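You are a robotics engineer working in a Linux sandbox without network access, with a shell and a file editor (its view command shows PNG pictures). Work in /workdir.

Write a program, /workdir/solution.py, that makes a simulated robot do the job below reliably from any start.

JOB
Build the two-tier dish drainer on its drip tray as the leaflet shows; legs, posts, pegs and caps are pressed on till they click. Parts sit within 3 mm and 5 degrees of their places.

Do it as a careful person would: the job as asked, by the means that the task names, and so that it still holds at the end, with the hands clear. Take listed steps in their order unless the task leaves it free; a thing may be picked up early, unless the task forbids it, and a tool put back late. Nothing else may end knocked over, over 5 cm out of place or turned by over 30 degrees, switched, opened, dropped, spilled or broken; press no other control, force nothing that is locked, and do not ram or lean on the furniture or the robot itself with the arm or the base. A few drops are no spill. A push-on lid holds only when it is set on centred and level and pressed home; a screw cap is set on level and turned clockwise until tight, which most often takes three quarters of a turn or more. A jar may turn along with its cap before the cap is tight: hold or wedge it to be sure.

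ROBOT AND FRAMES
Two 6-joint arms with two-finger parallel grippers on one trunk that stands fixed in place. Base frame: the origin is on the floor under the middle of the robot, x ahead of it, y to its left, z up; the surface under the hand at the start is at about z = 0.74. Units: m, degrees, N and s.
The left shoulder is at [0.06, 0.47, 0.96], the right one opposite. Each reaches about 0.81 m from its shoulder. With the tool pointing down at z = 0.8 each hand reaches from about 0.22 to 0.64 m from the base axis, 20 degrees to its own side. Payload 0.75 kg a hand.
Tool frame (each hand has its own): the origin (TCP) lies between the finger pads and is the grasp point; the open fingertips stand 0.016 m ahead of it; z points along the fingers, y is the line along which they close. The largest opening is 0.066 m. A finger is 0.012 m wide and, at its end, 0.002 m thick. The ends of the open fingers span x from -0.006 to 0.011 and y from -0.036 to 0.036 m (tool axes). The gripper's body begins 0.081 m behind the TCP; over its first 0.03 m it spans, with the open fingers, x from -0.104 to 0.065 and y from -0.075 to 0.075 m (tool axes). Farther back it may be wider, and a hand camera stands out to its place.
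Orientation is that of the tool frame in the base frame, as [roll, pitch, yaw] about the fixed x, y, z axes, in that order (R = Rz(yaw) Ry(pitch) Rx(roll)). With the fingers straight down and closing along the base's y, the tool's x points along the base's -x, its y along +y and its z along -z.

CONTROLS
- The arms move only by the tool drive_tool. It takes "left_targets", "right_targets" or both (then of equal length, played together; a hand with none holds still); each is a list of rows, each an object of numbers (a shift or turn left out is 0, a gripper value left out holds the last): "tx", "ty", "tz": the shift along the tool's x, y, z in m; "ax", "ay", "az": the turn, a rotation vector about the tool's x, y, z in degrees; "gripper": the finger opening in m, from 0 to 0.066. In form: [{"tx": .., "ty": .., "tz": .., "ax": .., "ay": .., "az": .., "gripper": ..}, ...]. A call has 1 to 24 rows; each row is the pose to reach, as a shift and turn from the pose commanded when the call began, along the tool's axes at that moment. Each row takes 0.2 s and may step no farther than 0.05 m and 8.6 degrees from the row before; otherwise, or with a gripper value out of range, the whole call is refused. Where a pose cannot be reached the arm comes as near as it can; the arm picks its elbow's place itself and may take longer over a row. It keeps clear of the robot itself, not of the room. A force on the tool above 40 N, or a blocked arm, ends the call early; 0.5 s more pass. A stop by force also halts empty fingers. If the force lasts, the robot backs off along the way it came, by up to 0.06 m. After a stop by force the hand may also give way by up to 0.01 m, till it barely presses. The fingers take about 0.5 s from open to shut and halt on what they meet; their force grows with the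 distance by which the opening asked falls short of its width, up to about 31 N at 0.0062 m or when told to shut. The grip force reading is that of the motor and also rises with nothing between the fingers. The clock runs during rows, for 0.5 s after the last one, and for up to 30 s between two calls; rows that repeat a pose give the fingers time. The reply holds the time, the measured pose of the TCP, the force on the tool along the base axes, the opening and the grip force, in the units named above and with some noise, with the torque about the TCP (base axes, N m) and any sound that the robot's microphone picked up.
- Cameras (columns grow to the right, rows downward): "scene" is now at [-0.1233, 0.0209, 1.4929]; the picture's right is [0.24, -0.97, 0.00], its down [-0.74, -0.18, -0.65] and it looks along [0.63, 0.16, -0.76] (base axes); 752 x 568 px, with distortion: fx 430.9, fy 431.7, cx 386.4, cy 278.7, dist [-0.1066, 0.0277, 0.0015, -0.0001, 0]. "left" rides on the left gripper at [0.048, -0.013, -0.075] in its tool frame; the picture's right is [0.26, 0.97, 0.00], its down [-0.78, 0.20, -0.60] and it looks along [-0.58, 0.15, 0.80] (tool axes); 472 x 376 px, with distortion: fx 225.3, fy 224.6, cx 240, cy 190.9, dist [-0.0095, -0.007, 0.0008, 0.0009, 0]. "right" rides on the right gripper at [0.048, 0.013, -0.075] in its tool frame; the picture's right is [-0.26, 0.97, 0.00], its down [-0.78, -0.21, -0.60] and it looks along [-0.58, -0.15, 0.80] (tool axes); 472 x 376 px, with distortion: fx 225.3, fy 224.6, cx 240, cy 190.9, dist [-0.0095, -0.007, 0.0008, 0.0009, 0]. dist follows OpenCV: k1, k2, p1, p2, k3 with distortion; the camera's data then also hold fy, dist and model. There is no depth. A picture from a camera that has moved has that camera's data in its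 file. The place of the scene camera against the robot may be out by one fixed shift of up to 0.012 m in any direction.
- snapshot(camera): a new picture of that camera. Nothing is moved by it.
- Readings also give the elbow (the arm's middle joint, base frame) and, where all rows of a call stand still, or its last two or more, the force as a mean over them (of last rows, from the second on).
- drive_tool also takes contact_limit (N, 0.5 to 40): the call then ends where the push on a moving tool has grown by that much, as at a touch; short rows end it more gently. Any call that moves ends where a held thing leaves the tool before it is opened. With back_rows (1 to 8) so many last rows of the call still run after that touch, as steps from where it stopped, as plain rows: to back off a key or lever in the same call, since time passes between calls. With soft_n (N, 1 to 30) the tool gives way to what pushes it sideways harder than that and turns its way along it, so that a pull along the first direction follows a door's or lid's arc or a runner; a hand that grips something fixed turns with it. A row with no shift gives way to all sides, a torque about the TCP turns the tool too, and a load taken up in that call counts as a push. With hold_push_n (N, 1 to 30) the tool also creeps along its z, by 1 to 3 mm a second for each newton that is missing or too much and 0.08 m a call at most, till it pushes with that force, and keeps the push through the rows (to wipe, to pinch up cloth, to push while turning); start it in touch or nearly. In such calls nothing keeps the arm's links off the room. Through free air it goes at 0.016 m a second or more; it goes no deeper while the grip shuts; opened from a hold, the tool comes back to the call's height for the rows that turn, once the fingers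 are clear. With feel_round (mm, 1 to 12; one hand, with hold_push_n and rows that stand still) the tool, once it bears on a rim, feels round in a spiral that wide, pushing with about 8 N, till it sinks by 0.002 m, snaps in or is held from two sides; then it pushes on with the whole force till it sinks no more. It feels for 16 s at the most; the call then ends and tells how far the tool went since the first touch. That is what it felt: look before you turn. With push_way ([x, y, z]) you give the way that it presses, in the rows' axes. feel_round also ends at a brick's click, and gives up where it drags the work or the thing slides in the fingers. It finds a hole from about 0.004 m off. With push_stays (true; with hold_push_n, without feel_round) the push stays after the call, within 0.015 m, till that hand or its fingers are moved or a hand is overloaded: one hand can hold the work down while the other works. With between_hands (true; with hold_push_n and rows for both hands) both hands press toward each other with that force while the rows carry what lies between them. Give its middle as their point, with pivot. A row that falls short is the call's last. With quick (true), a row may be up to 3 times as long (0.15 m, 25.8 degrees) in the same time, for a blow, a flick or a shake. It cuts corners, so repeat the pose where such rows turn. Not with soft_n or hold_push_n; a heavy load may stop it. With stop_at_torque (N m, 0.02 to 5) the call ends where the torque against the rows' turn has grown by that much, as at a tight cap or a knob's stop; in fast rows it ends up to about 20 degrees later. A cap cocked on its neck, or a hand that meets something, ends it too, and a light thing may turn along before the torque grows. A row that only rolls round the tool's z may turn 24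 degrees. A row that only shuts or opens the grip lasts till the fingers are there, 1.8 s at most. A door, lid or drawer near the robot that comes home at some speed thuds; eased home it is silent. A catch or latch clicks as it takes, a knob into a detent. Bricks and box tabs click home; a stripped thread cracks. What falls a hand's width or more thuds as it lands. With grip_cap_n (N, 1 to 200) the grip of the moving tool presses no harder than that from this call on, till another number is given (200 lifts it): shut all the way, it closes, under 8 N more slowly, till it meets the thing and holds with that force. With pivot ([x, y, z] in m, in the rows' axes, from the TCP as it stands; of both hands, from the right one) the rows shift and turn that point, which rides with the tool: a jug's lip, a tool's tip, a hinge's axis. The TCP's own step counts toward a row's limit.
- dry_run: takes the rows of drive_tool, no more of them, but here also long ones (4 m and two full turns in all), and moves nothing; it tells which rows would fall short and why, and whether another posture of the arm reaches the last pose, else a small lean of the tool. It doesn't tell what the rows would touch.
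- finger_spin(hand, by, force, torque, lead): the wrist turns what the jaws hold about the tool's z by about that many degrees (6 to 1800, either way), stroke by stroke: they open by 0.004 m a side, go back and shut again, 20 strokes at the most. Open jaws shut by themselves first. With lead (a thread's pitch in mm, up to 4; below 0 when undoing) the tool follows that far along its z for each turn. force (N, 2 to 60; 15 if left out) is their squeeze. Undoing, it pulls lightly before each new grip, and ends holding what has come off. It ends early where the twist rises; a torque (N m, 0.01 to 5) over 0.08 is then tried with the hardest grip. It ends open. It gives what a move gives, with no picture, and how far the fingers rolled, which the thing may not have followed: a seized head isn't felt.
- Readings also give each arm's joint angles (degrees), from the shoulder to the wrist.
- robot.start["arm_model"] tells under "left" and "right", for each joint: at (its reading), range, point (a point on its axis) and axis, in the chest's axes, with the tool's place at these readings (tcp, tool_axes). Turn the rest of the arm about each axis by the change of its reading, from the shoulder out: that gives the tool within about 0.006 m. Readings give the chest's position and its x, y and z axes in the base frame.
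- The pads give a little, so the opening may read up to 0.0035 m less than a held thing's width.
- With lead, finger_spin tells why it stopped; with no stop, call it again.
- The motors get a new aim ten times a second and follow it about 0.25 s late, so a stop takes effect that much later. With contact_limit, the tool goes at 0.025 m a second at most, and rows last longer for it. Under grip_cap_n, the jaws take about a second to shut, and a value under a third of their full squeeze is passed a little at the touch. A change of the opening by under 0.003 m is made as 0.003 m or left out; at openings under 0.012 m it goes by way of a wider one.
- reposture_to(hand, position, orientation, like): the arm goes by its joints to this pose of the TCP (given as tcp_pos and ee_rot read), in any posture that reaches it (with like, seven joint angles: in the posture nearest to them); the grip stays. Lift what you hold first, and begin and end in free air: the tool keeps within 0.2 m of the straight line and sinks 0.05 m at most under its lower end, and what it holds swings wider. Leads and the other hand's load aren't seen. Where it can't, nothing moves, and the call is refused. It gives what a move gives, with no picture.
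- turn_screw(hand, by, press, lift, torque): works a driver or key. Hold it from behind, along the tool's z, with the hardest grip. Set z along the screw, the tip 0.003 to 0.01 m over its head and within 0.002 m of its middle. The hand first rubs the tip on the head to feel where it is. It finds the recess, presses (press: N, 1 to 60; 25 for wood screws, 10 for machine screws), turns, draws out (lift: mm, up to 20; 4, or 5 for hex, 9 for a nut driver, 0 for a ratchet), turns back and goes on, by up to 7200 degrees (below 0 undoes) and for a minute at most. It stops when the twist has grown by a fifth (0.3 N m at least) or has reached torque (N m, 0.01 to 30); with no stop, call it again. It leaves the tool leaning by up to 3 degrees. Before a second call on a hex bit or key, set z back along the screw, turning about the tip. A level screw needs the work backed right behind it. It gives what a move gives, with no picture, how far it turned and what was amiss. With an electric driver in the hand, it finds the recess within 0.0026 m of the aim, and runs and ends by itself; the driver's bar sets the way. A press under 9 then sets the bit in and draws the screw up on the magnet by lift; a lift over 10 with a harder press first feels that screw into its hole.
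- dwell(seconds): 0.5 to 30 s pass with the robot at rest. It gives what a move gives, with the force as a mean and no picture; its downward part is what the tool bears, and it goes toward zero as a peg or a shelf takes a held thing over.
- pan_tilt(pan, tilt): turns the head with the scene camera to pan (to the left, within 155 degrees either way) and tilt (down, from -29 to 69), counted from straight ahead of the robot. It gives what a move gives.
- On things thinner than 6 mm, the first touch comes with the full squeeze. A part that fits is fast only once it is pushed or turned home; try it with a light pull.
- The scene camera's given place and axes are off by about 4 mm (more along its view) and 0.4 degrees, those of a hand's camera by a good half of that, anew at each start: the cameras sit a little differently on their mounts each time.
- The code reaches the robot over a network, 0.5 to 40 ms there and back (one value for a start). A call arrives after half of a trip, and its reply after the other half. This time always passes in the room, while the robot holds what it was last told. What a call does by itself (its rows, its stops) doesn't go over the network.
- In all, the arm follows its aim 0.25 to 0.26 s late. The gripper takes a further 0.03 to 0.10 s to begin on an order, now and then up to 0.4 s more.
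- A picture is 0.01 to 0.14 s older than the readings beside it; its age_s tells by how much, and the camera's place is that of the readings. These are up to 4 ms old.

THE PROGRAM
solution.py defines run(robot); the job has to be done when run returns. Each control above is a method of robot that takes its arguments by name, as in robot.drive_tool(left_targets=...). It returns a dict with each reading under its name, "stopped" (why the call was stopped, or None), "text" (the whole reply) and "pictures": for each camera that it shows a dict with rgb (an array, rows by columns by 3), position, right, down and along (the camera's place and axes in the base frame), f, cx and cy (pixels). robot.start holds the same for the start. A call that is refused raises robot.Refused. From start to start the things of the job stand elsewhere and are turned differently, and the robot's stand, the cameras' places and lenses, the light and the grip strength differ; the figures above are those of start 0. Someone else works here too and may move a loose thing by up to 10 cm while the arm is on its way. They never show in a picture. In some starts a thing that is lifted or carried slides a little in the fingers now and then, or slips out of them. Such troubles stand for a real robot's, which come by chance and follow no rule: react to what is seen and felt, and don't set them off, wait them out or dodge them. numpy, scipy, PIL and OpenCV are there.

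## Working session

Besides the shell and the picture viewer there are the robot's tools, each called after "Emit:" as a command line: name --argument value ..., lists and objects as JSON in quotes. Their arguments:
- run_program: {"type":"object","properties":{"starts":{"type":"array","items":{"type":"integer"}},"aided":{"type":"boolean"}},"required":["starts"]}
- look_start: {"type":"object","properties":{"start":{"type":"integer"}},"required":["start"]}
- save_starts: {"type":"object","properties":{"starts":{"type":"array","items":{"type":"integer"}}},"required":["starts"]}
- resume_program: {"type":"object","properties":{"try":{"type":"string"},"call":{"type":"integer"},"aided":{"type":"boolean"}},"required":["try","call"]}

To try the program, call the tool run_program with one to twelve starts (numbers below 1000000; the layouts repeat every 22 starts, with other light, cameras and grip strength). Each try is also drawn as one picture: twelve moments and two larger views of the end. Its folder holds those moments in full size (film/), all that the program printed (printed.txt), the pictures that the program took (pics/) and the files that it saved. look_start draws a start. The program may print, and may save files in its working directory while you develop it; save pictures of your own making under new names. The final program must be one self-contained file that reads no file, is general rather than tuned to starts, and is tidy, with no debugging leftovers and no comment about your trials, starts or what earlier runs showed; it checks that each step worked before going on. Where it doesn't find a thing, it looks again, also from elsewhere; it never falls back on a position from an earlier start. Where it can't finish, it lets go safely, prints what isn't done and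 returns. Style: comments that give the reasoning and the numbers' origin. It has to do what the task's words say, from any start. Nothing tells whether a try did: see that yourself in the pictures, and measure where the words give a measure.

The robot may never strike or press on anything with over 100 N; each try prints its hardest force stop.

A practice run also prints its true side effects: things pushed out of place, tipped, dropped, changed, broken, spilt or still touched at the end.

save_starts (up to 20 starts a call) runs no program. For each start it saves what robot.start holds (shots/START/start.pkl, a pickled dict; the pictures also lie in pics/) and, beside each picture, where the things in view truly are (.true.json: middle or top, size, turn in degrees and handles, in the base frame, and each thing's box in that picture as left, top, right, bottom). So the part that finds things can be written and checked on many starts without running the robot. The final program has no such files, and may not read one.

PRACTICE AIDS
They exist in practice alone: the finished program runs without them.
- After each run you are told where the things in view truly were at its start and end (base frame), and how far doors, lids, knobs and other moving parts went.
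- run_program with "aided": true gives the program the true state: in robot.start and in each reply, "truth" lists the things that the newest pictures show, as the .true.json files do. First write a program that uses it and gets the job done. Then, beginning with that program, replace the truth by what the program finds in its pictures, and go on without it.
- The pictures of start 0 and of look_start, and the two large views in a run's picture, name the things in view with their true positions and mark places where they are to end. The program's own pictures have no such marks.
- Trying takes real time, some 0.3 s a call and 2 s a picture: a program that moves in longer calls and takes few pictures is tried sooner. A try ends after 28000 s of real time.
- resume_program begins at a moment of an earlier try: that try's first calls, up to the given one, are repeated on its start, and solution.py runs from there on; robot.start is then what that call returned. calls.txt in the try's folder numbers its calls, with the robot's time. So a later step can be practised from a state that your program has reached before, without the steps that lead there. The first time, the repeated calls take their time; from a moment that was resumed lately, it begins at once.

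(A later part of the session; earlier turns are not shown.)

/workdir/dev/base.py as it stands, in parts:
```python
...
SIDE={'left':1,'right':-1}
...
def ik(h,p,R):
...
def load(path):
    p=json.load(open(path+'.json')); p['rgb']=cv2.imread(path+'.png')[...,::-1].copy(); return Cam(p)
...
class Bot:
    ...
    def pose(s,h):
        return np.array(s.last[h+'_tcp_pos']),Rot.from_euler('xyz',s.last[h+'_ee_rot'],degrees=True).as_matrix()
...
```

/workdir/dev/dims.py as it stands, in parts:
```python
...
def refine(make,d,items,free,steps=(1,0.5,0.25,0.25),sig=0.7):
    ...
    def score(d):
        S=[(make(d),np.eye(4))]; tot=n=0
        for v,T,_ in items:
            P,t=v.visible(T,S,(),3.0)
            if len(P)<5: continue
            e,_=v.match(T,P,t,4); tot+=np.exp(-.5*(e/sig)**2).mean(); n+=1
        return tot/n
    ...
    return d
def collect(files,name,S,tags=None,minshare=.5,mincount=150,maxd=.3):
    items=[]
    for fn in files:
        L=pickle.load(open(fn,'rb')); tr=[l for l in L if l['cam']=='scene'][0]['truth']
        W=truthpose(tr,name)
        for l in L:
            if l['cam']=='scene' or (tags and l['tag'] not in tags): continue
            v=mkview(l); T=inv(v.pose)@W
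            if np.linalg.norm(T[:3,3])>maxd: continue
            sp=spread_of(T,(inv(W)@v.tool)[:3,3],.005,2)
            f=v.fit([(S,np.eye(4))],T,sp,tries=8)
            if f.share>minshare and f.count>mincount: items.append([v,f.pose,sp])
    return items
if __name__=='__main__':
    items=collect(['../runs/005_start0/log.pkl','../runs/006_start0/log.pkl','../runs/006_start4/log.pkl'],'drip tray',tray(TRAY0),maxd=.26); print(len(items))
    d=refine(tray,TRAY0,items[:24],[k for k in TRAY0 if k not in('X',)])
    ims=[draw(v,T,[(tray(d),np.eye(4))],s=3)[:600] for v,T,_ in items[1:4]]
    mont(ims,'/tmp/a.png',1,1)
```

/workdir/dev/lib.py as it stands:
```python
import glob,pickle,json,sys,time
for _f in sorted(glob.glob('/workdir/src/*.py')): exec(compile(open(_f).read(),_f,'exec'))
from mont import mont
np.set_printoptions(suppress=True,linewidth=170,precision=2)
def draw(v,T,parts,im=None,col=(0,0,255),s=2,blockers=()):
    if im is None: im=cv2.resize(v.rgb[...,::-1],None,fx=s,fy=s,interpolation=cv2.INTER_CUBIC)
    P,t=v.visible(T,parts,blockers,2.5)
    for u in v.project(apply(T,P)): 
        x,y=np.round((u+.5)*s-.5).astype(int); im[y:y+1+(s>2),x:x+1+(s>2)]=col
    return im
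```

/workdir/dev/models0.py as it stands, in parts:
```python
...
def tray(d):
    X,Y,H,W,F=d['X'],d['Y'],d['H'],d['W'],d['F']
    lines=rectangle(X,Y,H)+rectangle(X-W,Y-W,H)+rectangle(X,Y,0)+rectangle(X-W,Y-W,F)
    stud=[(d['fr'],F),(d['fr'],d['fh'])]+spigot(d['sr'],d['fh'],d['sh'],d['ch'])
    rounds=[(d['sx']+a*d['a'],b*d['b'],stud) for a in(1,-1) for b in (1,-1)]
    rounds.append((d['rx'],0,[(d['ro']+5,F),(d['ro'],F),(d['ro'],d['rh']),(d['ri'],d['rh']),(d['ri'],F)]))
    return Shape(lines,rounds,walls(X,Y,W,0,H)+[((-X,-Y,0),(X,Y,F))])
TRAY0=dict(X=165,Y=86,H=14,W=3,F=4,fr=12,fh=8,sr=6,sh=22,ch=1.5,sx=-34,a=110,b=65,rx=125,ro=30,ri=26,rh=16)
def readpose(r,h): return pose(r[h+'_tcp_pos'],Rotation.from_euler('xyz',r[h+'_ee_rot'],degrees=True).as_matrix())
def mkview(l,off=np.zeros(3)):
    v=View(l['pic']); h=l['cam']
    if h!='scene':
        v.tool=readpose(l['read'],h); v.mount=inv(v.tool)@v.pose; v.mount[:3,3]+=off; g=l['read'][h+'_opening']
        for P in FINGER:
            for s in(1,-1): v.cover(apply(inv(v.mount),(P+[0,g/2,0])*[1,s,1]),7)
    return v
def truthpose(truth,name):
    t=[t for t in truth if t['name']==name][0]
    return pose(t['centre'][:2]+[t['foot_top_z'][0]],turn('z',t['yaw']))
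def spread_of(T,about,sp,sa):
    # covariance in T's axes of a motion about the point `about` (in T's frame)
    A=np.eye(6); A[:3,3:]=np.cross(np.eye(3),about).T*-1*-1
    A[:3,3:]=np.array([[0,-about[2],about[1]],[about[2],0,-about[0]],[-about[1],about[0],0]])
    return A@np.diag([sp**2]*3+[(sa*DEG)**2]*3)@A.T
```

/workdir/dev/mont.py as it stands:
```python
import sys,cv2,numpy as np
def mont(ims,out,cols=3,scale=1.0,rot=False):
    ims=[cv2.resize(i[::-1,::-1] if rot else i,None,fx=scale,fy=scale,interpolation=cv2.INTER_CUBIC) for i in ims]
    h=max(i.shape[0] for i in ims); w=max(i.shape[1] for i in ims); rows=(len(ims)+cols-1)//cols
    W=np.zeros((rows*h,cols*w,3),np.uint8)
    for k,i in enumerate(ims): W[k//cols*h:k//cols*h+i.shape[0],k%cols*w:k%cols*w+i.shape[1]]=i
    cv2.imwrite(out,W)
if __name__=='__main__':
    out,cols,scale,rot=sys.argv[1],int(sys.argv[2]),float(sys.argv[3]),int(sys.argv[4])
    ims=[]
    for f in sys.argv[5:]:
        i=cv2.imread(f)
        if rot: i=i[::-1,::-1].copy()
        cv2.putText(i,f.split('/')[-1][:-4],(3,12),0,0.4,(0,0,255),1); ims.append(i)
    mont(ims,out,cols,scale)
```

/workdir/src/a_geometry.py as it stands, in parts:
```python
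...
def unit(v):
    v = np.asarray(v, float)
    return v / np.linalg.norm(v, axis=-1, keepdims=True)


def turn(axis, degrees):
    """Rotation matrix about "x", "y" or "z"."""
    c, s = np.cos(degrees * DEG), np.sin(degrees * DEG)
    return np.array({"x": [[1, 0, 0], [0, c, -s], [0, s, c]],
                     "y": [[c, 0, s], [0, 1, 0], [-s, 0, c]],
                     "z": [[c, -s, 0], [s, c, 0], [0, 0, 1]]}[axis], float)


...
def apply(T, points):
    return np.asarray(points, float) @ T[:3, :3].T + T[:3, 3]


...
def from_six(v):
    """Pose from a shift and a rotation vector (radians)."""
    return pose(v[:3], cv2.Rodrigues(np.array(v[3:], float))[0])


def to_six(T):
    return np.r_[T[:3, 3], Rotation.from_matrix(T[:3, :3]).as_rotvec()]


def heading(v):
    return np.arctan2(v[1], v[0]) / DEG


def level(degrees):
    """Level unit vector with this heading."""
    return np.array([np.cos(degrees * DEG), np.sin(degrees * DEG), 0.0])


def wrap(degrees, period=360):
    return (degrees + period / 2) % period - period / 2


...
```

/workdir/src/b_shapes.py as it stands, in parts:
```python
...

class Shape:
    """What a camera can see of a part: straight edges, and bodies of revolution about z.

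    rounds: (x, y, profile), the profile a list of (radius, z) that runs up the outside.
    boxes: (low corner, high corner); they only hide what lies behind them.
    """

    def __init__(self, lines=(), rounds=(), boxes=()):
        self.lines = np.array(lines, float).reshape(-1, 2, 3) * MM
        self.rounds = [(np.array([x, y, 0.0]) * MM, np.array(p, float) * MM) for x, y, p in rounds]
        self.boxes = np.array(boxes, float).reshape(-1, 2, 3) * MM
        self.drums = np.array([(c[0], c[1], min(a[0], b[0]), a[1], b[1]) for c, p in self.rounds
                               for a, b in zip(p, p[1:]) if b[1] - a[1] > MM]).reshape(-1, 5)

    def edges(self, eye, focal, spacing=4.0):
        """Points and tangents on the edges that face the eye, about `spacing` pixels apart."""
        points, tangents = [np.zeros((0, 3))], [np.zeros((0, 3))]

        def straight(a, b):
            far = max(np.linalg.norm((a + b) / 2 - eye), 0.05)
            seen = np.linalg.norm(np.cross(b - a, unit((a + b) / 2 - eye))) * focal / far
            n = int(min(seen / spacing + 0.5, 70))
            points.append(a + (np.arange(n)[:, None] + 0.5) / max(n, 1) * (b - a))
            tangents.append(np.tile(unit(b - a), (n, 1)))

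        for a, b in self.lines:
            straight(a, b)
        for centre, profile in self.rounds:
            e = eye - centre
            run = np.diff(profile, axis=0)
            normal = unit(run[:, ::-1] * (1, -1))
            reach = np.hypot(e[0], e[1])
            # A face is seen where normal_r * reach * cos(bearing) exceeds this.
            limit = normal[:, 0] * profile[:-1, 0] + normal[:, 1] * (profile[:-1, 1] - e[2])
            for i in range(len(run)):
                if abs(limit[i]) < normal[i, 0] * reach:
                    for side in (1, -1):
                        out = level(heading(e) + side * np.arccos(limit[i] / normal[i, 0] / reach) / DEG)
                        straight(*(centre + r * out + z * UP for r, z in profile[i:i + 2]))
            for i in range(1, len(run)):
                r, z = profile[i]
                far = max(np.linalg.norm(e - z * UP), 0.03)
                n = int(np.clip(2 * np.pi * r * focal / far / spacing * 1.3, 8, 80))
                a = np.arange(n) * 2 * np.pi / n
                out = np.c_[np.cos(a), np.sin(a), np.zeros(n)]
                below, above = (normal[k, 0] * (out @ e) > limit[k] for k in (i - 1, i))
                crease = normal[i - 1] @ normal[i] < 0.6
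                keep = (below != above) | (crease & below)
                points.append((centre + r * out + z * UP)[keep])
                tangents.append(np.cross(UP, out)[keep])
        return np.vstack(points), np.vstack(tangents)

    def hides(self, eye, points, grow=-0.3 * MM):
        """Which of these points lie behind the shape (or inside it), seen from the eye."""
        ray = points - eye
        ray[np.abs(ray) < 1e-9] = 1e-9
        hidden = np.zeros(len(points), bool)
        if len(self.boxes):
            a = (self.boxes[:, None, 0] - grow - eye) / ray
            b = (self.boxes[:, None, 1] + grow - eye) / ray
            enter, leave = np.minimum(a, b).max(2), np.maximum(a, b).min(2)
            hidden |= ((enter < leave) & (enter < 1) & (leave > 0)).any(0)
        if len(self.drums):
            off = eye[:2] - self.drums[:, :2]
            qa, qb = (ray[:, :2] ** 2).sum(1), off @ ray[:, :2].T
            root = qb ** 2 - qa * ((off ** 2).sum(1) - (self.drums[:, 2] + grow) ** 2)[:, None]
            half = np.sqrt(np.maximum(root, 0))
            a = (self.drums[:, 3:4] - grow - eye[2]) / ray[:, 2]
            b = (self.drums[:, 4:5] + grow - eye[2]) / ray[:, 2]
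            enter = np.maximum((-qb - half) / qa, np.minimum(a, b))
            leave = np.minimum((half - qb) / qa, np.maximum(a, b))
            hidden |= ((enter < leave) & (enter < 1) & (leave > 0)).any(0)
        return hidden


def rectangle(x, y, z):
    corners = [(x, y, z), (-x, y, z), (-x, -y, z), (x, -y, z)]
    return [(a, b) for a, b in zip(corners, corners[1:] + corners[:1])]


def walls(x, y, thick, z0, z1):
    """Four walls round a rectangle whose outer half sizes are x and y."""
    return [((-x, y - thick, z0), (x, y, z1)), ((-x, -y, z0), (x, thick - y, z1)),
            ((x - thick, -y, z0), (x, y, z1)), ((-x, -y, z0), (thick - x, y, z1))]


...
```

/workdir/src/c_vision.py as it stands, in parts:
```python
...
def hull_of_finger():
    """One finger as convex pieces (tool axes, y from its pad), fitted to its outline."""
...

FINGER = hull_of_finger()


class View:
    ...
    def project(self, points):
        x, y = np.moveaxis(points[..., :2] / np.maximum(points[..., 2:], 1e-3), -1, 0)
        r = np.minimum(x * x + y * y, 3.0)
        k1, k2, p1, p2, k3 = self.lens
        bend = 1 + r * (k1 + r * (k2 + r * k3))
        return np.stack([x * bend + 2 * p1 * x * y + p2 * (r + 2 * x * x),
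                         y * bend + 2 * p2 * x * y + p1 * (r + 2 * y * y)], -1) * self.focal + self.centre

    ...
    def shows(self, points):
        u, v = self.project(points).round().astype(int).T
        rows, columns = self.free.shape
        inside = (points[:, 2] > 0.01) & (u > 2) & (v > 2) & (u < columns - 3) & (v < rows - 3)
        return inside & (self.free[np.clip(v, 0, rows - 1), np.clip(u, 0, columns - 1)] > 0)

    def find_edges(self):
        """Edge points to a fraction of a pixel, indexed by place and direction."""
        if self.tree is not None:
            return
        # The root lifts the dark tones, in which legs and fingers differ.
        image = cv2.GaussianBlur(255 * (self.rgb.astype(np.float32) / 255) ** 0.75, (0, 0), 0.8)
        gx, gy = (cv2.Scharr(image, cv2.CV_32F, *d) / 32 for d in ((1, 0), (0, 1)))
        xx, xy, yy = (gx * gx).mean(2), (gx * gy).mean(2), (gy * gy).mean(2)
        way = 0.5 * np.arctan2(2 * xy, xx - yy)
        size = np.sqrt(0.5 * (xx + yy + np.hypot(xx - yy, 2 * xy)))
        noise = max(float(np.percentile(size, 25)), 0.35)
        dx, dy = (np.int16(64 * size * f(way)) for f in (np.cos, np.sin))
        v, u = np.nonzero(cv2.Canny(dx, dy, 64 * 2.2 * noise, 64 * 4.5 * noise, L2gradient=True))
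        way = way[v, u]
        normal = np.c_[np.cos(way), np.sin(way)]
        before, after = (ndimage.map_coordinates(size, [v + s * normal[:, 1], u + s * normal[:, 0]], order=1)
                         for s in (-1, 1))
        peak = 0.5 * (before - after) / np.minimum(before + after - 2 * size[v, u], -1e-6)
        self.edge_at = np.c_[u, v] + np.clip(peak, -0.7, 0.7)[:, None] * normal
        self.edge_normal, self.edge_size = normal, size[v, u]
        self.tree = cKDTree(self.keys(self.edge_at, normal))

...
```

View /tmp/a.png

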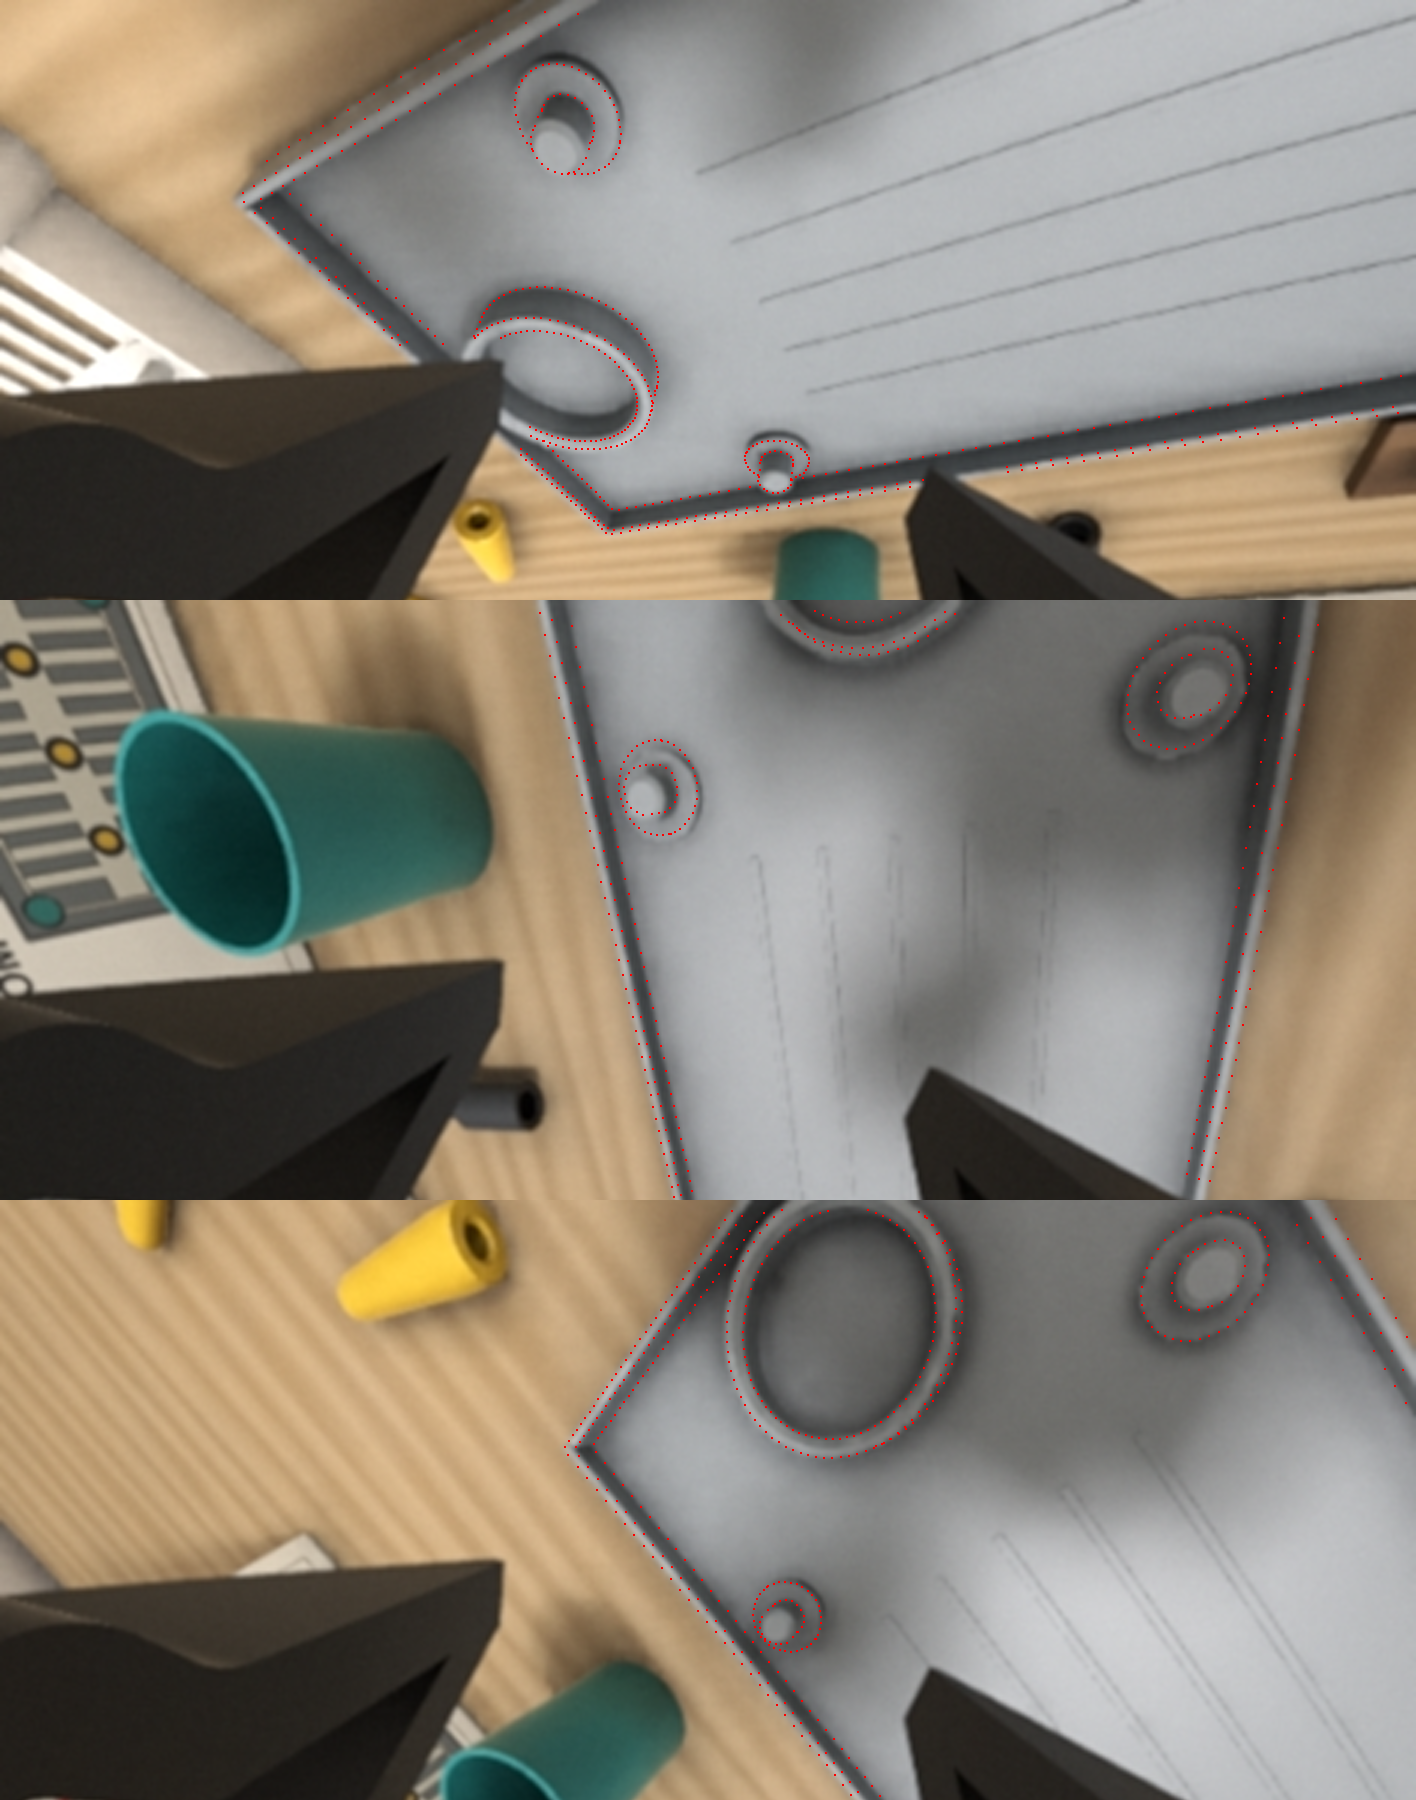

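```bash
cd /workdir/src; python3 - <<'E'
s=open('b_shapes.py').read()
a=s.index('class Shape'); b=s.index('    def hides')
s=s[:a]+'''class Shape:
    """What a camera can see of a part: straight edges, and bodies of revolution about z (in mm).

    lines: (from, to, wall, dark). Where a level face meets an upright one, `wall` is the
        upright one's normal and `dark` is -1 if it lies below the edge, +1 if above: lit from
        above it is the darker one, which tells an edge from its parallel neighbours.
    rounds: (x, y, profile), the profile a list of (radius, z) that runs up the outside.
    boxes: (low corner, high corner); they only hide what lies behind them.
    """

    def __init__(self, lines=(), rounds=(), boxes=()):
        self.lines = [(np.array(a) * MM, np.array(b) * MM, np.array(wall), dark) for a, b, wall, dark in lines]
        self.rounds = [(np.array([x, y, 0.0]) * MM, np.array(p, float) * MM) for x, y, p in rounds]
        self.boxes = np.array(boxes, float).reshape(-1, 2, 3) * MM
        self.drums = np.array([(c[0], c[1], min(a[0], b[0]), a[1], b[1]) for c, p in self.rounds
                               for a, b in zip(p, p[1:]) if b[1] - a[1] > MM]).reshape(-1, 5)

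    def edges(self, eye, focal, spacing, upright):
        """Rows (point, tangent, way to the dark side or 0), about `spacing` pixels apart."""
        rows = [np.zeros((0, 9))]

        def straight(a, b, dark=0):
            way, middle = b - a, (a + b) / 2 - eye
            far, length = np.sqrt(middle @ middle), np.sqrt(way @ way)
            across = np.sqrt(max(length ** 2 - (way @ middle / far) ** 2, 0))
            n = int(min(across * focal / max(far, 0.05) / spacing + 0.5, 70))
            if n:
                rows.append(np.c_[a + (np.arange(n)[:, None] + 0.5) / n * way,
                                  np.tile(np.r_[way / length, 0, 0, dark], (n, 1))])

        for a, b, wall, dark in self.lines:
            straight(a, b, dark * (wall @ (eye - a) > 0 and eye[2] > a[2]))
        for centre, profile in self.rounds:
            e = eye - centre
            run = np.diff(profile, axis=0)
            normal = unit(run[:, ::-1] * (1, -1))
            reach = np.hypot(e[0], e[1])
            # A face is seen where normal_r * reach * cos(bearing) exceeds this.
            limit = normal[:, 0] * profile[:-1, 0] + normal[:, 1] * (profile[:-1, 1] - e[2])
            for i in range(len(run)):
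                if abs(limit[i]) < normal[i, 0] * reach:
                    for side in (1, -1):
                        out = level(heading(e) + side * np.arccos(limit[i] / normal[i, 0] / reach) / DEG)
                        straight(*(centre + r * out + z * UP for r, z in profile[i:i + 2]))
            for i in range(1, len(run)):
                r, z = profile[i]
                far = max(np.hypot(reach, e[2] - z), 0.03)
                n = int(np.clip(2 * np.pi * r * focal / far / spacing * 1.3, 8, 80))
                a = np.arange(n) * 2 * np.pi / n
                out, zero = np.c_[np.cos(a), np.sin(a), np.zeros(n)], np.zeros(n)
                below, above = (normal[k, 0] * (out @ e) > limit[k] for k in (i - 1, i))
                crease = below & above & (normal[i - 1] @ normal[i] < 0.6)
                dark = upright * crease * (run[i, 1] if normal[i, 1] < normal[i - 1, 1] else -run[i - 1, 1])
                ring = np.c_[centre + r * out + z * UP, -out[:, 1], out[:, 0], zero, zero, zero, np.sign(dark)]
                rows.append(ring[(below != above) | crease])
        return np.vstack(rows)

'''+s[b:]
a=s.index('def rectangle'); b=s.index('def walls')
s=s[:a]+'''def rectangle(x, y, z, outward=1, dark=0):
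    """The four edges of a level rectangle, on walls that face outward (1) or inward (-1)."""
    corners = np.array([(x, y, z), (-x, y, z), (-x, -y, z), (x, -y, z)], float)
    return [(a, b, outward * np.cross(b - a, UP), dark) for a, b in zip(corners, np.roll(corners, -1, 0))]


'''+s[b:]
open('b_shapes.py','w').write(s)

s=open('c_vision.py').read()
a=s.index('        self.edge_normal, self.edge_size')
s=s[:a]+'''        brighter = normal[:, 0] * gx[v, u].sum(1) + normal[:, 1] * gy[v, u].sum(1)
        self.edge_normal, self.edge_size = normal * np.where(brighter < 0, -1, 1)[:, None], size[v, u]
        self.tree = cKDTree(np.c_[self.edge_at, TURN_WEIGHT * self.edge_normal])
        # For 16 directions: how near each pixel is to a clear edge of that direction (0 to 1).
        way = np.arctan2(self.edge_normal[:, 1], self.edge_normal[:, 0]) / DEG
        self.near = np.zeros((16,) + self.free.shape, np.float32)
        for k in range(16):
            chosen = np.abs(wrap(way - 22.5 * k)) < 18
            self.near[k, v[chosen], u[chosen]] = np.minimum(self.edge_size[chosen] / 5, 1)
            self.near[k] = cv2.GaussianBlur(cv2.dilate(self.near[k], np.ones((3, 3), np.uint8)), (0, 0), 1.2)

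    def visible(self, T, parts, blockers=(), spacing=4.0):
        """The edges to be seen of parts [(shape, pose in the frame T)], in that frame.

        blockers: (shape, pose in the camera's frame) of other things that may be in the way.
        """
        found = []
        for shape, where in parts:
            upright = (self.pose @ T @ where)[2, 2] > 0.9
            rows = shape.edges(inv(T @ where)[:3, 3], self.focal[0], spacing, upright)
            found.append(np.c_[apply(where, rows[:, :3]), rows[:, 3:6] @ where[:3, :3].T,
                               rows[:, 6:] @ where[:3, :3].T])
        found = np.vstack(found)
        found = found[self.shows(apply(T, found[:, :3]))]
        for shape, where, grow in ([(s, T @ w, -0.3 * MM) for s, w in parts]
                                   + [(s, w, 1.5 * MM) for s, w in blockers]):
            back = inv(where)
            found = found[~shape.hides(back[:3, 3], apply(back @ T, found[:, :3]), grow)]
        return found

    def outline(self, T, edges):
        """Pixels of these edges, their normals (to the bright side), and where that side is known."""
        pixels, ahead, dark = (self.project(apply(T, edges[:, :3] + step))
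                               for step in (0, 1e-4 * edges[:, 3:6], 1e-4 * edges[:, 6:]))
        normal = unit((ahead - pixels)[:, ::-1] * (1, -1) + 1e-12)
        side = ((dark - pixels) * normal).sum(1)
        return pixels, normal * np.where(side > 0, -1, 1)[:, None], side != 0

    def match(self, T, edges, within):
        """For each edge point the distance to the picture's nearest like edge, and its slope by T."""
        pixels, normal, sided = self.outline(T, edges)
        (gap, index), (other_gap, other) = (
            self.tree.query(np.c_[pixels, s * TURN_WEIGHT * normal], distance_upper_bound=within + 2.5)
            for s in (1, -1))
        swap = ~sided & (other_gap < gap)
        found = np.isfinite(gap) | swap
        index = np.where(found, np.where(swap, other, index), 0)
        error = np.where(found, ((self.edge_at[index] - pixels) * normal).sum(1), 1e3)
        seen = apply(T, edges[:, :3])
        pull = normal * self.focal / seen[:, 2:]
        pull = np.c_[pull, -(pull * seen[:, :2]).sum(1) / seen[:, 2]] @ T[:3, :3]
        return error, np.c_[pull, np.cross(edges[:, :3], pull)]

    def settle(self, T, edges, prior, widths):
        """Gauss-Newton on the edges' distances, with a Tukey weight that narrows step by step."""
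        expected, stiffness = prior
        for width in widths:
            error, slope = self.match(T, edges, width)
            weight = np.maximum(1 - (error / width) ** 2, 0) ** 2
            # Neighbouring points err alike, so each counts as if it were good to 1 pixel only.
            known = (slope.T * weight) @ slope
            step = np.linalg.solve(known + stiffness, slope.T @ (weight * error)
                                   - stiffness @ to_six(inv(expected) @ T))
            T = T @ from_six(step)
        return T, known, np.exp(-0.5 * (error / 0.8) ** 2).mean()

    def fit(self, parts, expected, spread, blockers=(), tries=8):
        """Fits the pose of parts in the camera's frame to the picture's edges.

        spread: covariance of the shift and turn by which `expected` may be off, in its own axes.
        """
        self.find_edges()
        spread = np.diag(np.square(spread)) if np.ndim(spread) == 1 else spread
        prior = (expected, np.linalg.inv(spread))
        edges = self.visible(expected, parts, blockers)
        if len(edges) < 12:
            return Fit(expected, np.zeros((6, 6)), 0.0, len(edges))
        few = edges[::max(1, len(edges) // 200)]

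        def tried(start, widths):
            T, _, share = self.settle(start, few, prior, widths)
            off = to_six(inv(expected) @ T)
            return share - 0.003 * off @ prior[1] @ off, T

        best = max((tried(T, (8, 6, 5, 4, 3, 2.5, 2, 2)) for T in self.guesses(expected, spread, few, tries)),
                   key=lambda b: b[0])
        # A fit may hang on a neighbouring edge: shake it along the ways that it is least sure of.
        root = np.linalg.cholesky(spread)
        slope = self.match(best[1], few, 2)[1] @ root
        sizes, ways = np.linalg.eigh(slope.T @ slope / len(few))
        for size, way in zip(sizes, ways.T):
            if np.sqrt(max(size, 0)) > 0.8:
                shake = root @ way * 2.2 / np.sqrt(size)
                best = max([best] + [tried(best[1] @ from_six(s * shake), (3, 3, 2.5, 2, 2)) for s in (1, -1)],
                           key=lambda b: b[0])
        T = best[1]
        for widths in ((3, 2.5, 2), (2, 1.6, 1.6, 1.6)):
            edges = self.visible(T, parts, blockers, 3.0)
            if len(edges) < 12:
                return Fit(expected, np.zeros((6, 6)), 0.0, len(edges))
            T, known, share = self.settle(T, edges, prior, widths)
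        return Fit(T, known, share, len(edges))

    def guesses(self, expected, spread, edges, count):
        """Starting poses: the likeliest ways to be off, each scored by the edges that it meets."""
        pixels, normal, sided = self.outline(expected, edges)
        root = np.linalg.cholesky(spread)
        moves = np.array([self.project(apply(expected @ from_six(1e-2 * v), edges[:, :3])) - pixels
                          for v in root.T]) * 1e2
        ways, sizes, _ = np.linalg.svd(moves.reshape(6, -1) / np.sqrt(len(edges)), full_matrices=False)
        # A grid about 3 pixels fine, out to 3 standard deviations, along the four main ways.
        fine = max(3.0, (np.prod(np.maximum(6 * sizes[:4], 3.0)) / 6000) ** 0.25)
        axes = [np.arange(-int(3 * s / fine), int(3 * s / fine) + 1) * fine / s for s in sizes[:4]]
        grid = np.array(list(itertools.product(*axes))) @ ways[:, :4].T
        grid = grid[np.linalg.norm(grid, axis=1) < 3.3]
        moved = pixels + (grid @ moves.reshape(6, -1)).reshape(len(grid), -1, 2)
        u, v = (np.clip(moved[..., k].round().astype(int), 0, self.free.shape[1 - k] - 1) for k in (0, 1))
        way = np.round(np.arctan2(normal[:, 1], normal[:, 0]) / np.pi * 8).astype(int) % 16
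        near = np.maximum(self.near[way, v, u], self.near[(way + 8) % 16, v, u] * ~sided)
        chosen = []
        for i in np.argsort(0.004 * (grid ** 2).sum(1) - near.mean(1))[:200]:
            if len(chosen) < count and all(np.abs(moved[i] - moved[k]).mean() > 2.0 for k in chosen):
                chosen.append(i)
        return [expected] + [expected @ from_six(root @ grid[i]) for i in chosen]


class Fit:
    """A fitted pose, the information the picture gave on it, and the share found of `count` edge points."""

    def __init__(self, T, known, share, count):
        self.pose, self.known, self.share, self.count = T, known, share, count
'''
s=s.replace("FINGER = hull_of_finger()\n","FINGER = hull_of_finger()\nTURN_WEIGHT = 11.0   # ten degrees between two edges' directions count as two pixels between them\n")
open('c_vision.py','w').write(s)
E
cd ../dev; sed -i 's/P,t=v.visible(T,parts,blockers,2.5)/P=v.visible(T,parts,blockers,2.5)[:,:3]/' lib.py
sed -i 's/P,t=v.visible(T,S,(),3.0)/P=v.visible(T,S,(),3.0)/; s/v.match(T,P,t,4)/v.match(T,P,4)/' dims.py
python3 - <<'E'
s=open('models0.py').read()
s=s.replace("lines=rectangle(X,Y,H)+rectangle(X-W,Y-W,H)+rectangle(X,Y,0)+rectangle(X-W,Y-W,F)","lines=rectangle(X,Y,H,1,-1)+rectangle(X-W,Y-W,H,-1,-1)+rectangle(X,Y,d['B'])+rectangle(X-W,Y-W,F,-1,1)")
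s=s.replace("stud=[(d['fr'],F),","stud=[(d['fr']+3,F),(d['fr'],F),")
s=s.replace("TRAY0=dict(X=165,Y=86,H=14,W=3,F=4,fr=12,fh=8,sr=6,sh=22,ch=1.5,sx=-34,a=110,b=65,rx=125,ro=30,ri=26,rh=16)","TRAY0=dict(X=165,Y=86,B=3,H=17,W=3,F=6.5,fr=12,fh=10.5,sr=6,sh=22,ch=1.5,sx=-35,a=110,b=65,rx=125,ro=30,ri=25.5,rh=19)")
open('models0.py','w').write(s)
s=open('dims.py').read()
s=s.replace("maxd=.26)","maxd=.3)").replace("not in('X',)","not in('X','sh')").replace("items[:24]","items[:30]").replace("ims=[draw(v,T,[(tray(d),np.eye(4))],s=3)[:600] for v,T,_ in items[1:4]]","print([round(v.fit([(tray(d),np.eye(4))],T,sp).share,2) for v,T,sp in items])")
s=s.replace("    mont(ims,'/tmp/a.png',1,1)\n","")
open('dims.py','w').write(s)
E
time python3 dims.py
```

```text
39
0.698 {'X': 165, 'Y': 86, 'B': 3, 'H': 17, 'W': 3, 'F': 6.5, 'fr': 12, 'fh': 10.5, 'sr': 6, 'sh': 22, 'ch': 1.5, 'sx': -35, 'a': 110, 'b': 65, 'rx': 125, 'ro': 30, 'ri': 25.5, 'rh': 19}
0.7 {'X': 165, 'Y': 86, 'B': 3, 'H': 17, 'W': 3, 'F': 6.5, 'fr': 12, 'fh': 10.5, 'sr': 6, 'sh': 22, 'ch': 1.5, 'sx': -35, 'a': 110, 'b': 65, 'rx': 125, 'ro': 30.5, 'ri': 25.5, 'rh': 19.5}
0.708 {'X': 165, 'Y': 86, 'B': 3.25, 'H': 17, 'W': 2.75, 'F': 6.25, 'fr': 12, 'fh': 10.5, 'sr': 6, 'sh': 22, 'ch': 1.5, 'sx': -35, 'a': 110, 'b': 65, 'rx': 125, 'ro': 30.5, 'ri': 25.25, 'rh': 19.5}
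0.711 {'X': 165, 'Y': 86, 'B': 3.25, 'H': 17, 'W': 2.75, 'F': 6.25, 'fr': 12, 'fh': 10.5, 'sr': 6, 'sh': 22, 'ch': 1.5, 'sx': -35, 'a': 110, 'b': 65, 'rx': 125, 'ro': 30.5, 'ri': 25.25, 'rh': 19.5}
[np.float64(0.69), np.float64(0.72), np.float64(0.71), np.float64(0.75), np.float64(0.69), np.float64(0.62), np.float64(0.69), np.float64(0.71), np.float64(0.72), np.float64(0.73), np.float64(0.72), np.float64(0.72), np.float64(0.74), np.float64(0.75), np.float64(0.7), np.float64(0.71), np.float64(0.73), np.float64(0.75), np.float64(0.74), np.float64(0.76), np.float64(0.77), np.float64(0.8), np.float64(0.76), np.float64(0.82), np.float64(0.72), np.float64(0.76), np.float64(0.73), np.float64(0.78), np.float64(0.78), np.float64(0.73), np.float64(0.74), np.float64(0.78), np.float64(0.75), np.float64(0.76), np.float64(0.76), np.float64(0.73), np.float64(0.75), np.float64(0.75), np.float64(0.69)]
real	0m47.898s
user	1m4.240s
sys	0m0.999s
```

```bash
cd /workdir/dev; sed -i "s/^TRAY0=.*/TRAY0=dict(X=165,Y=86,B=3,H=17,W=2.9,F=6.2,fr=12,fh=10.4,sr=6,sh=22,ch=1.5,sx=-35,a=110,b=65,rx=125,ro=30.3,ri=25.3,rh=19.4)/" models0.py
cat > t2.py <<'E'
from models0 import *
out=[]
for st in (0,1,4,8):
  L=pickle.load(open(f'../runs/006_start{st}/log.pkl','rb'))
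  W=truthpose([l for l in L if l['cam']=='scene'][0]['truth'],'drip tray'); S=[(tray(TRAY0),np.eye(4))]
  for l in [l for l in L if l['tag']=='cal']:
    v=mkview(l); T=inv(v.pose)@W; t=time.time()
    f=v.fit(S,T,spread_of(T,(inv(W)@v.tool)[:3,3],.005,2.5),tries=10)
    true=W@inv(f.pose)@inv(v.mount); e=to_six(inv(v.tool)@true); R=v.tool[:3,:3]
    q=np.delete(l['read'][l['cam']+'_joint angles'],2)
    if st in(0,1): print(st,l['cam'][0],round(f.share,2),f.count,q.round(),'base mm',(R@e[:3]*1e3).round(1),'deg',(R@e[3:]/DEG).round(1))
    out.append(dict(st=st,h=l['cam'],q=q,tool=v.tool,mount=v.mount,W=W,T=f.pose,known=f.known,share=f.share))
pickle.dump(out,open('/tmp/cal.pkl','wb'))
E
python3 t2.py
```

```text
0 l 0.73 822 [ 15.  32.  77.   3.  67. -83.] base mm [1.4 0.  5.7] deg [-1.1 -2.  -0.3]
0 l 0.72 592 [ 37.  32.  80.  -5.  50. 104.] base mm [-3.  -2.1  5.2] deg [-0.8 -0.7 -0.5]
0 l 0.7 701 [   8.   27.   92.   37.   52. -146.] base mm [1.7 5.  5.6] deg [-0.5 -1.5  0.5]
0 l 0.73 532 [ 18.  14.  99.  16.  57. -10.] base mm [1.8 2.8 5.1] deg [-0.6 -1.6 -0.1]
0 l 0.64 644 [50. 31. 71.  0. 72. 68.] base mm [-2.8 -2.   6.4] deg [-0.8 -0.5 -0.3]
0 l 0.77 557 [ 21.  17.  94.   9.  65. -99.] base mm [ 3.  -0.6  5.1] deg [-1.2 -1.3 -0.1]
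0 l 0.77 646 [  19.   24.   84.   11.   65. -100.] base mm [1.8 0.7 5.3] deg [-1.2 -1.5 -0.1]
0 l 0.7 540 [36. 36. 74. 11. 50. 59.] base mm [-0.6  0.1  5.4] deg [-0.6 -0.5 -0.1]
0 l 0.71 357 [ 35.  18. 105. -17.  39. 106.] base mm [-4.1 -1.6  4.8] deg [-1.  -1.  -0.7]
0 l 0.73 576 [ 45.  15. 110. -28.  24.  57.] base mm [-5.2 -0.9  5.2] deg [-1.1 -0.6 -0.6]
0 r 0.74 812 [ 64.  38.  74. -17.  36.  -6.] base mm [ 1.9  0.5 -0.1] deg [-1.1  0.4 -0.7]
0 r 0.74 747 [46. 47. 60. 34. 53. 22.] base mm [1.4 0.6 0.9] deg [-0.5  0.7  0.4]
0 r 0.82 755 [ 44.  50.  38.  14.  77. -74.] base mm [-1.  -0.7 -0. ] deg [-0.1  1.   0.4]
0 r 0.76 744 [ 53.  44.  56.   1.  62. -13.] base mm [ 0.9 -0.   0.5] deg [-0.6  1.1  0. ]
0 r 0.75 768 [39. 42. 59. 31. 64. 21.] base mm [ 0.7 -0.4  0.7] deg [-0.3  0.7  0.4]
0 r 0.77 758 [ 57.  52.  42. -16.  70. -14.] base mm [ 0.9 -0.7 -0.5] deg [-0.8  1.2 -0.4]
0 r 0.73 618 [54. 52. 41. -7. 65. 50.] base mm [ 2.  -1.6 -0.7] deg [-1.   1.  -0.2]
0 r 0.74 605 [ 71.  41.  67. -28.  59.  84.] base mm [1.3 0.5 0.1] deg [-1.4  0.4 -0.8]
0 r 0.76 671 [ 48.  56.  36.  28.  64. -28.] base mm [1.1 0.3 0.7] deg [-0.3  0.7  0.3]
0 r 0.77 521 [ 74.  49.  56. -41.  61. 166.] base mm [ 2.5 -3.1 -1.9] deg [-1.4  0.3 -0.9]
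1 l 0.75 665 [54. 46. 48. -3. 66.  8.] base mm [0.8 3.2 0.7] deg [ 2.7 -1.3 -1.1]
1 l 0.81 682 [54. 30. 76. -4. 52. 52.] base mm [-1.2  2.4 -0.6] deg [ 2.6 -1.5 -1.7]
1 l 0.74 478 [51. 32. 77. -3. 53. 94.] base mm [-1.4  0.9  0.7] deg [ 2.5 -0.9 -1.8]
1 l 0.65 605 [  21.   17.  114.   54.   43. -102.] base mm [-2.6  1.6 -2.4] deg [ 2.  0. -3.]
1 l 0.76 587 [45. 44. 57.  0. 78. 28.] base mm [1.4 2.9 2.1] deg [ 3.  -0.8 -1.5]
1 l 0.76 624 [ 66.  41.  65. -26.  64. 110.] base mm [-1.8  0.5  2.2] deg [ 2.  -1.9 -1.3]
1 l 0.7 438 [ 58.  46.  49. -19.  66. 113.] base mm [-1.7  1.   2.5] deg [ 2.1 -1.1 -1.2]
1 l 0.73 809 [ 39.  31.  81.  11.  49. -64.] base mm [ 2.   0.9 -0.5] deg [ 2.7 -0.7 -1.8]
1 l 0.7 655 [ 45.  10. 112. -10.  31. -66.] base mm [ 2.8 -0.2  1.8] deg [ 2.3 -1.1 -2.1]
1 l 0.78 540 [ 59.  14. 108. -33.  41.  51.] base mm [0.5 1.5 3.6] deg [ 2.3 -1.7 -2. ]
1 r 0.78 535 [ 40.  39.  67.   5.  63. -33.] base mm [-3.8  7.2  2.2] deg [ 1.9 -0.8 -1. ]
1 r 0.75 710 [52. 44. 50. -6. 80.  5.] base mm [-3.7  8.8  1.6] deg [ 2.2 -0.6 -0.5]
1 r 0.79 749 [50. 26. 89.  3. 46. 10.] base mm [-2.9 10.8  4.2] deg [ 1.9 -1.  -1. ]
1 r 0.74 597 [ 54.  48.  40. -13.  81.  13.] base mm [-3.   8.4  2.1] deg [ 2.2 -0.5 -0.4]
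1 r 0.79 695 [ 42.  38.  63.  -3.  73. -62.] base mm [-6.   6.5  0.6] deg [ 1.9 -0.8 -0.9]
1 r 0.76 546 [ 54.  23.  93. -23.  54. 140.] base mm [-1.1  5.2  2.1] deg [ 1.9 -0.6 -0.2]
1 r 0.84 410 [ 44.  48.  38. -10.  86.   4.] base mm [-1.7  7.6  0.5] deg [ 1.8 -0.7 -0.7]
1 r 0.79 410 [ 52.  32.  84. -11.  33. -62.] base mm [-5.6  6.5  3.5] deg [ 2.3 -0.1 -0.5]
1 r 0.74 523 [38. 40. 62.  1. 73. 24.] base mm [-1.2  7.2  0. ] deg [ 1.7 -1.5 -0.7]
1 r 0.74 708 [53. 30. 76. -3. 61. 91.] base mm [-0.6  5.9  1.9] deg [ 2.1 -1.1 -0.5]
```

```bash
cd /workdir/dev; cat > t3.py <<'E'
from models0 import *
import base
D=pickle.load(open('/tmp/cal.pkl','rb'))
def fk(h,q): p,R=base.fk(h,q); return pose(p,R)
def grav(h,q):
    # rough gravity torques (Nm) from point masses
    def U(q):
        s=base.SIDE[h]; T=fk(h,q); R2=turn('z',-s*q[0])@turn('y',q[1]); el=R2@[0.06,0,0.3]; w=T[:3,3]-T[:3,2]*.1997
        return 9.81*(0.8*el[2]*.7+0.8*(el[2]+w[2])/2+0.9*(w[2]+0.07*T[2,2]-0.01*T[2,0]))
    return np.array([(U(q+np.eye(6)[j]*.01)-U(q))/(.01*DEG) for j in range(6)])
for d in D:
    d['q']=base.ik(d['h'],d['tool'][:3,3],d['tool'][:3,:3])[0]; d['g']=grav(d['h'],d['q'])
def model(x,d,use):
    q=d['q']+x[:6]
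    if 'g' in use: q=q-x[12:18]*d['g']
    B=from_six(np.r_[x[18:21]*MM,x[21:24]*DEG]) if 'b' in use else np.eye(4)
    S=pose([0.06,.47*base.SIDE[d['h']],.96])
    return S@B@inv(S)@fk(d['h'],q)@from_six(np.r_[x[6:9]*MM,x[9:12]*DEG])@d['mount']
for use in ('','g','b','gb'):
  print('---',use)
  for st in (0,1,4,8):
    ds=[d for d in D if d['st']==st]
    def err(x):
        out=[]
        for d in ds:
            W=d['W']@from_six(np.r_[x[48]*MM,x[49]*MM,0,0,0,x[50]*DEG]); C=model(x[24*(d['h']=='right'):][:24],d,use)
            e=to_six(inv(C@inv(d['mount']))@W@inv(d['T'])@inv(d['mount'])); R=d['tool'][:3,:3]
            out.append(np.r_[R@e[:3]*1e3,R@e[3:]/DEG])
        return np.array(out)
    pr=np.r_[np.tile(np.r_[[2]*6,[2.5]*3,[.3]*3,[.5]*6,[3]*3,[1]*3],2),.4,.4,.4]
    r=least_squares(lambda x:np.r_[(err(x)/[.5,.5,.5,.15,.15,.15]).ravel(),x/pr],np.zeros(51),loss='soft_l1')
    print(st,'rms',np.sqrt((err(r.x)**2).mean(0)))
    if use in('','gb'):
      for k in (0,24): print('   q',r.x[k:k+6],'mt',r.x[k+6:k+12],*(('g',r.x[k+12:k+18],'b',r.x[k+18:k+24]) if use else ()))
E
python3 t3.py
```

```text
--- 
0 rms [0.67 0.63 0.55 0.11 0.21 0.1 ]
   q [ 0.28 -0.16  0.37  0.54 -1.64 -0.3 ] mt [ 0.53  0.43 -5.14 -0.37 -0.21  0.01]
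   q [-0.48  0.42 -0.58  0.51  1.36 -0.59] mt [-1.34  0.08 -2.02  0.12 -0.12 -0.01]
1 rms [0.48 0.77 0.6  0.1  0.18 0.15]
   q [ 0.48  0.37 -0.15 -2.59  0.86  0.16] mt [ 1.24  1.72 -4.42 -0.26  0.25 -0.  ]
   q [ 0.65 -0.61  0.37  0.48 -1.63  0.69] mt [-1.7   2.26  3.3  -0.19 -0.18  0.01]
4 rms [0.74 0.84 0.47 0.16 0.2  0.16]
   q [-0.68 -0.06 -0.06  2.16 -1.21 -1.29] mt [ 0.57 -0.66 -0.31 -0.14  0.02  0.02]
   q [ 0.33  0.31 -0.19 -0.56 -1.18 -1.49] mt [-2.5  -0.34 -3.71 -0.26 -0.03 -0.03]
8 rms [1.63 0.75 0.98 0.29 0.43 0.17]
   q [-1.29  0.2  -0.45  3.08  2.34 -0.06] mt [ 2.03  2.48  0.08 -0.24  0.12  0.  ]
   q [-2.13 -0.42  0.8   4.81  0.95 -2.87] mt [-3.14 -1.57 -1.11 -0.12  0.01 -0.04]
--- g
0 rms [0.64 0.64 0.49 0.11 0.22 0.1 ]
1 rms [0.45 0.78 0.57 0.11 0.18 0.15]
4 rms [0.76 0.86 0.45 0.15 0.21 0.16]
8 rms [1.65 0.74 0.97 0.3  0.42 0.17]
--- b
0 rms [0.58 0.48 0.53 0.12 0.2  0.09]
1 rms [0.43 0.68 0.44 0.09 0.17 0.13]
4 rms [0.69 0.81 0.4  0.17 0.19 0.16]
8 rms [1.55 0.75 1.06 0.26 0.41 0.16]
--- gb
0 rms [0.53 0.46 0.44 0.12 0.21 0.09]
   q [-0.19  0.52 -0.33  0.57 -1.45 -0.6 ] mt [ 0.26  0.94 -5.24 -0.33 -0.17  0.01] g [ 0.   -0.03  0.   -0.09 -0.3  -0.07] b [-5.4   0.92  0.72  0.02  0.11  0.05]
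   q [-0.36  0.86  0.91  0.46  1.14 -0.74] mt [-1.24  0.04 -0.89  0.09 -0.09 -0.02] g [-0.    0.04 -0.44  0.09  0.12 -0.06] b [-0.51  2.04  4.42  0.31 -0.11 -0.09]
1 rms [0.41 0.66 0.43 0.09 0.18 0.13]
   q [ 0.6   0.48  0.38 -2.45  0.8   0.14] mt [ 1.44  1.85 -3.87 -0.23  0.24 -0.  ] g [-0.   -0.01 -0.12 -0.1  -0.21 -0.08] b [ 2.36 -2.4   1.33  0.12 -0.12 -0.14]
   q [ 0.11 -0.92 -0.16  0.24 -1.62  0.48] mt [-1.87  2.33  2.46 -0.15 -0.19  0.01] g [-0.    0.02  0.09 -0.2  -0.14 -0.18] b [-4.71 -0.73 -0.07 -0.02  0.52  0.03]
4 rms [0.66 0.85 0.38 0.16 0.2  0.16]
   q [-0.51  0.15 -0.72  2.09 -1.2  -1.33] mt [ 0.49 -0.68  0.14 -0.18  0.03  0.03] g [-0.   -0.    0.14  0.07  0.04 -0.12] b [-4.35  1.22  0.54 -0.17  0.02  0.13]
   q [ 0.18  0.74  0.27 -0.62 -1.17 -1.49] mt [-2.44 -0.35 -2.97 -0.27  0.02 -0.03] g [-0.    0.02 -0.18  0.01 -0.04 -0.01] b [-5.85  0.39  1.35  0.33 -0.24  0.05]
8 rms [1.55 0.73 1.04 0.27 0.4  0.15]
   q [-0.91 -0.34 -0.09  2.9   2.36  0.11] mt [ 2.06  2.42  0.37 -0.39 -0.   -0.  ] g [ 0.    0.01 -0.06  0.03  0.1   0.01] b [6.21 0.83 0.24 0.04 0.5  0.21]
   q [-1.56  0.41  0.68  4.79  0.82 -2.65] mt [-3.02 -1.5  -0.74 -0.02 -0.01 -0.04] g [-0.   -0.04  0.02 -0.14 -0.24 -0.01] b [ 6.27 -2.    2.41  0.21 -0.14 -0.32]
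```

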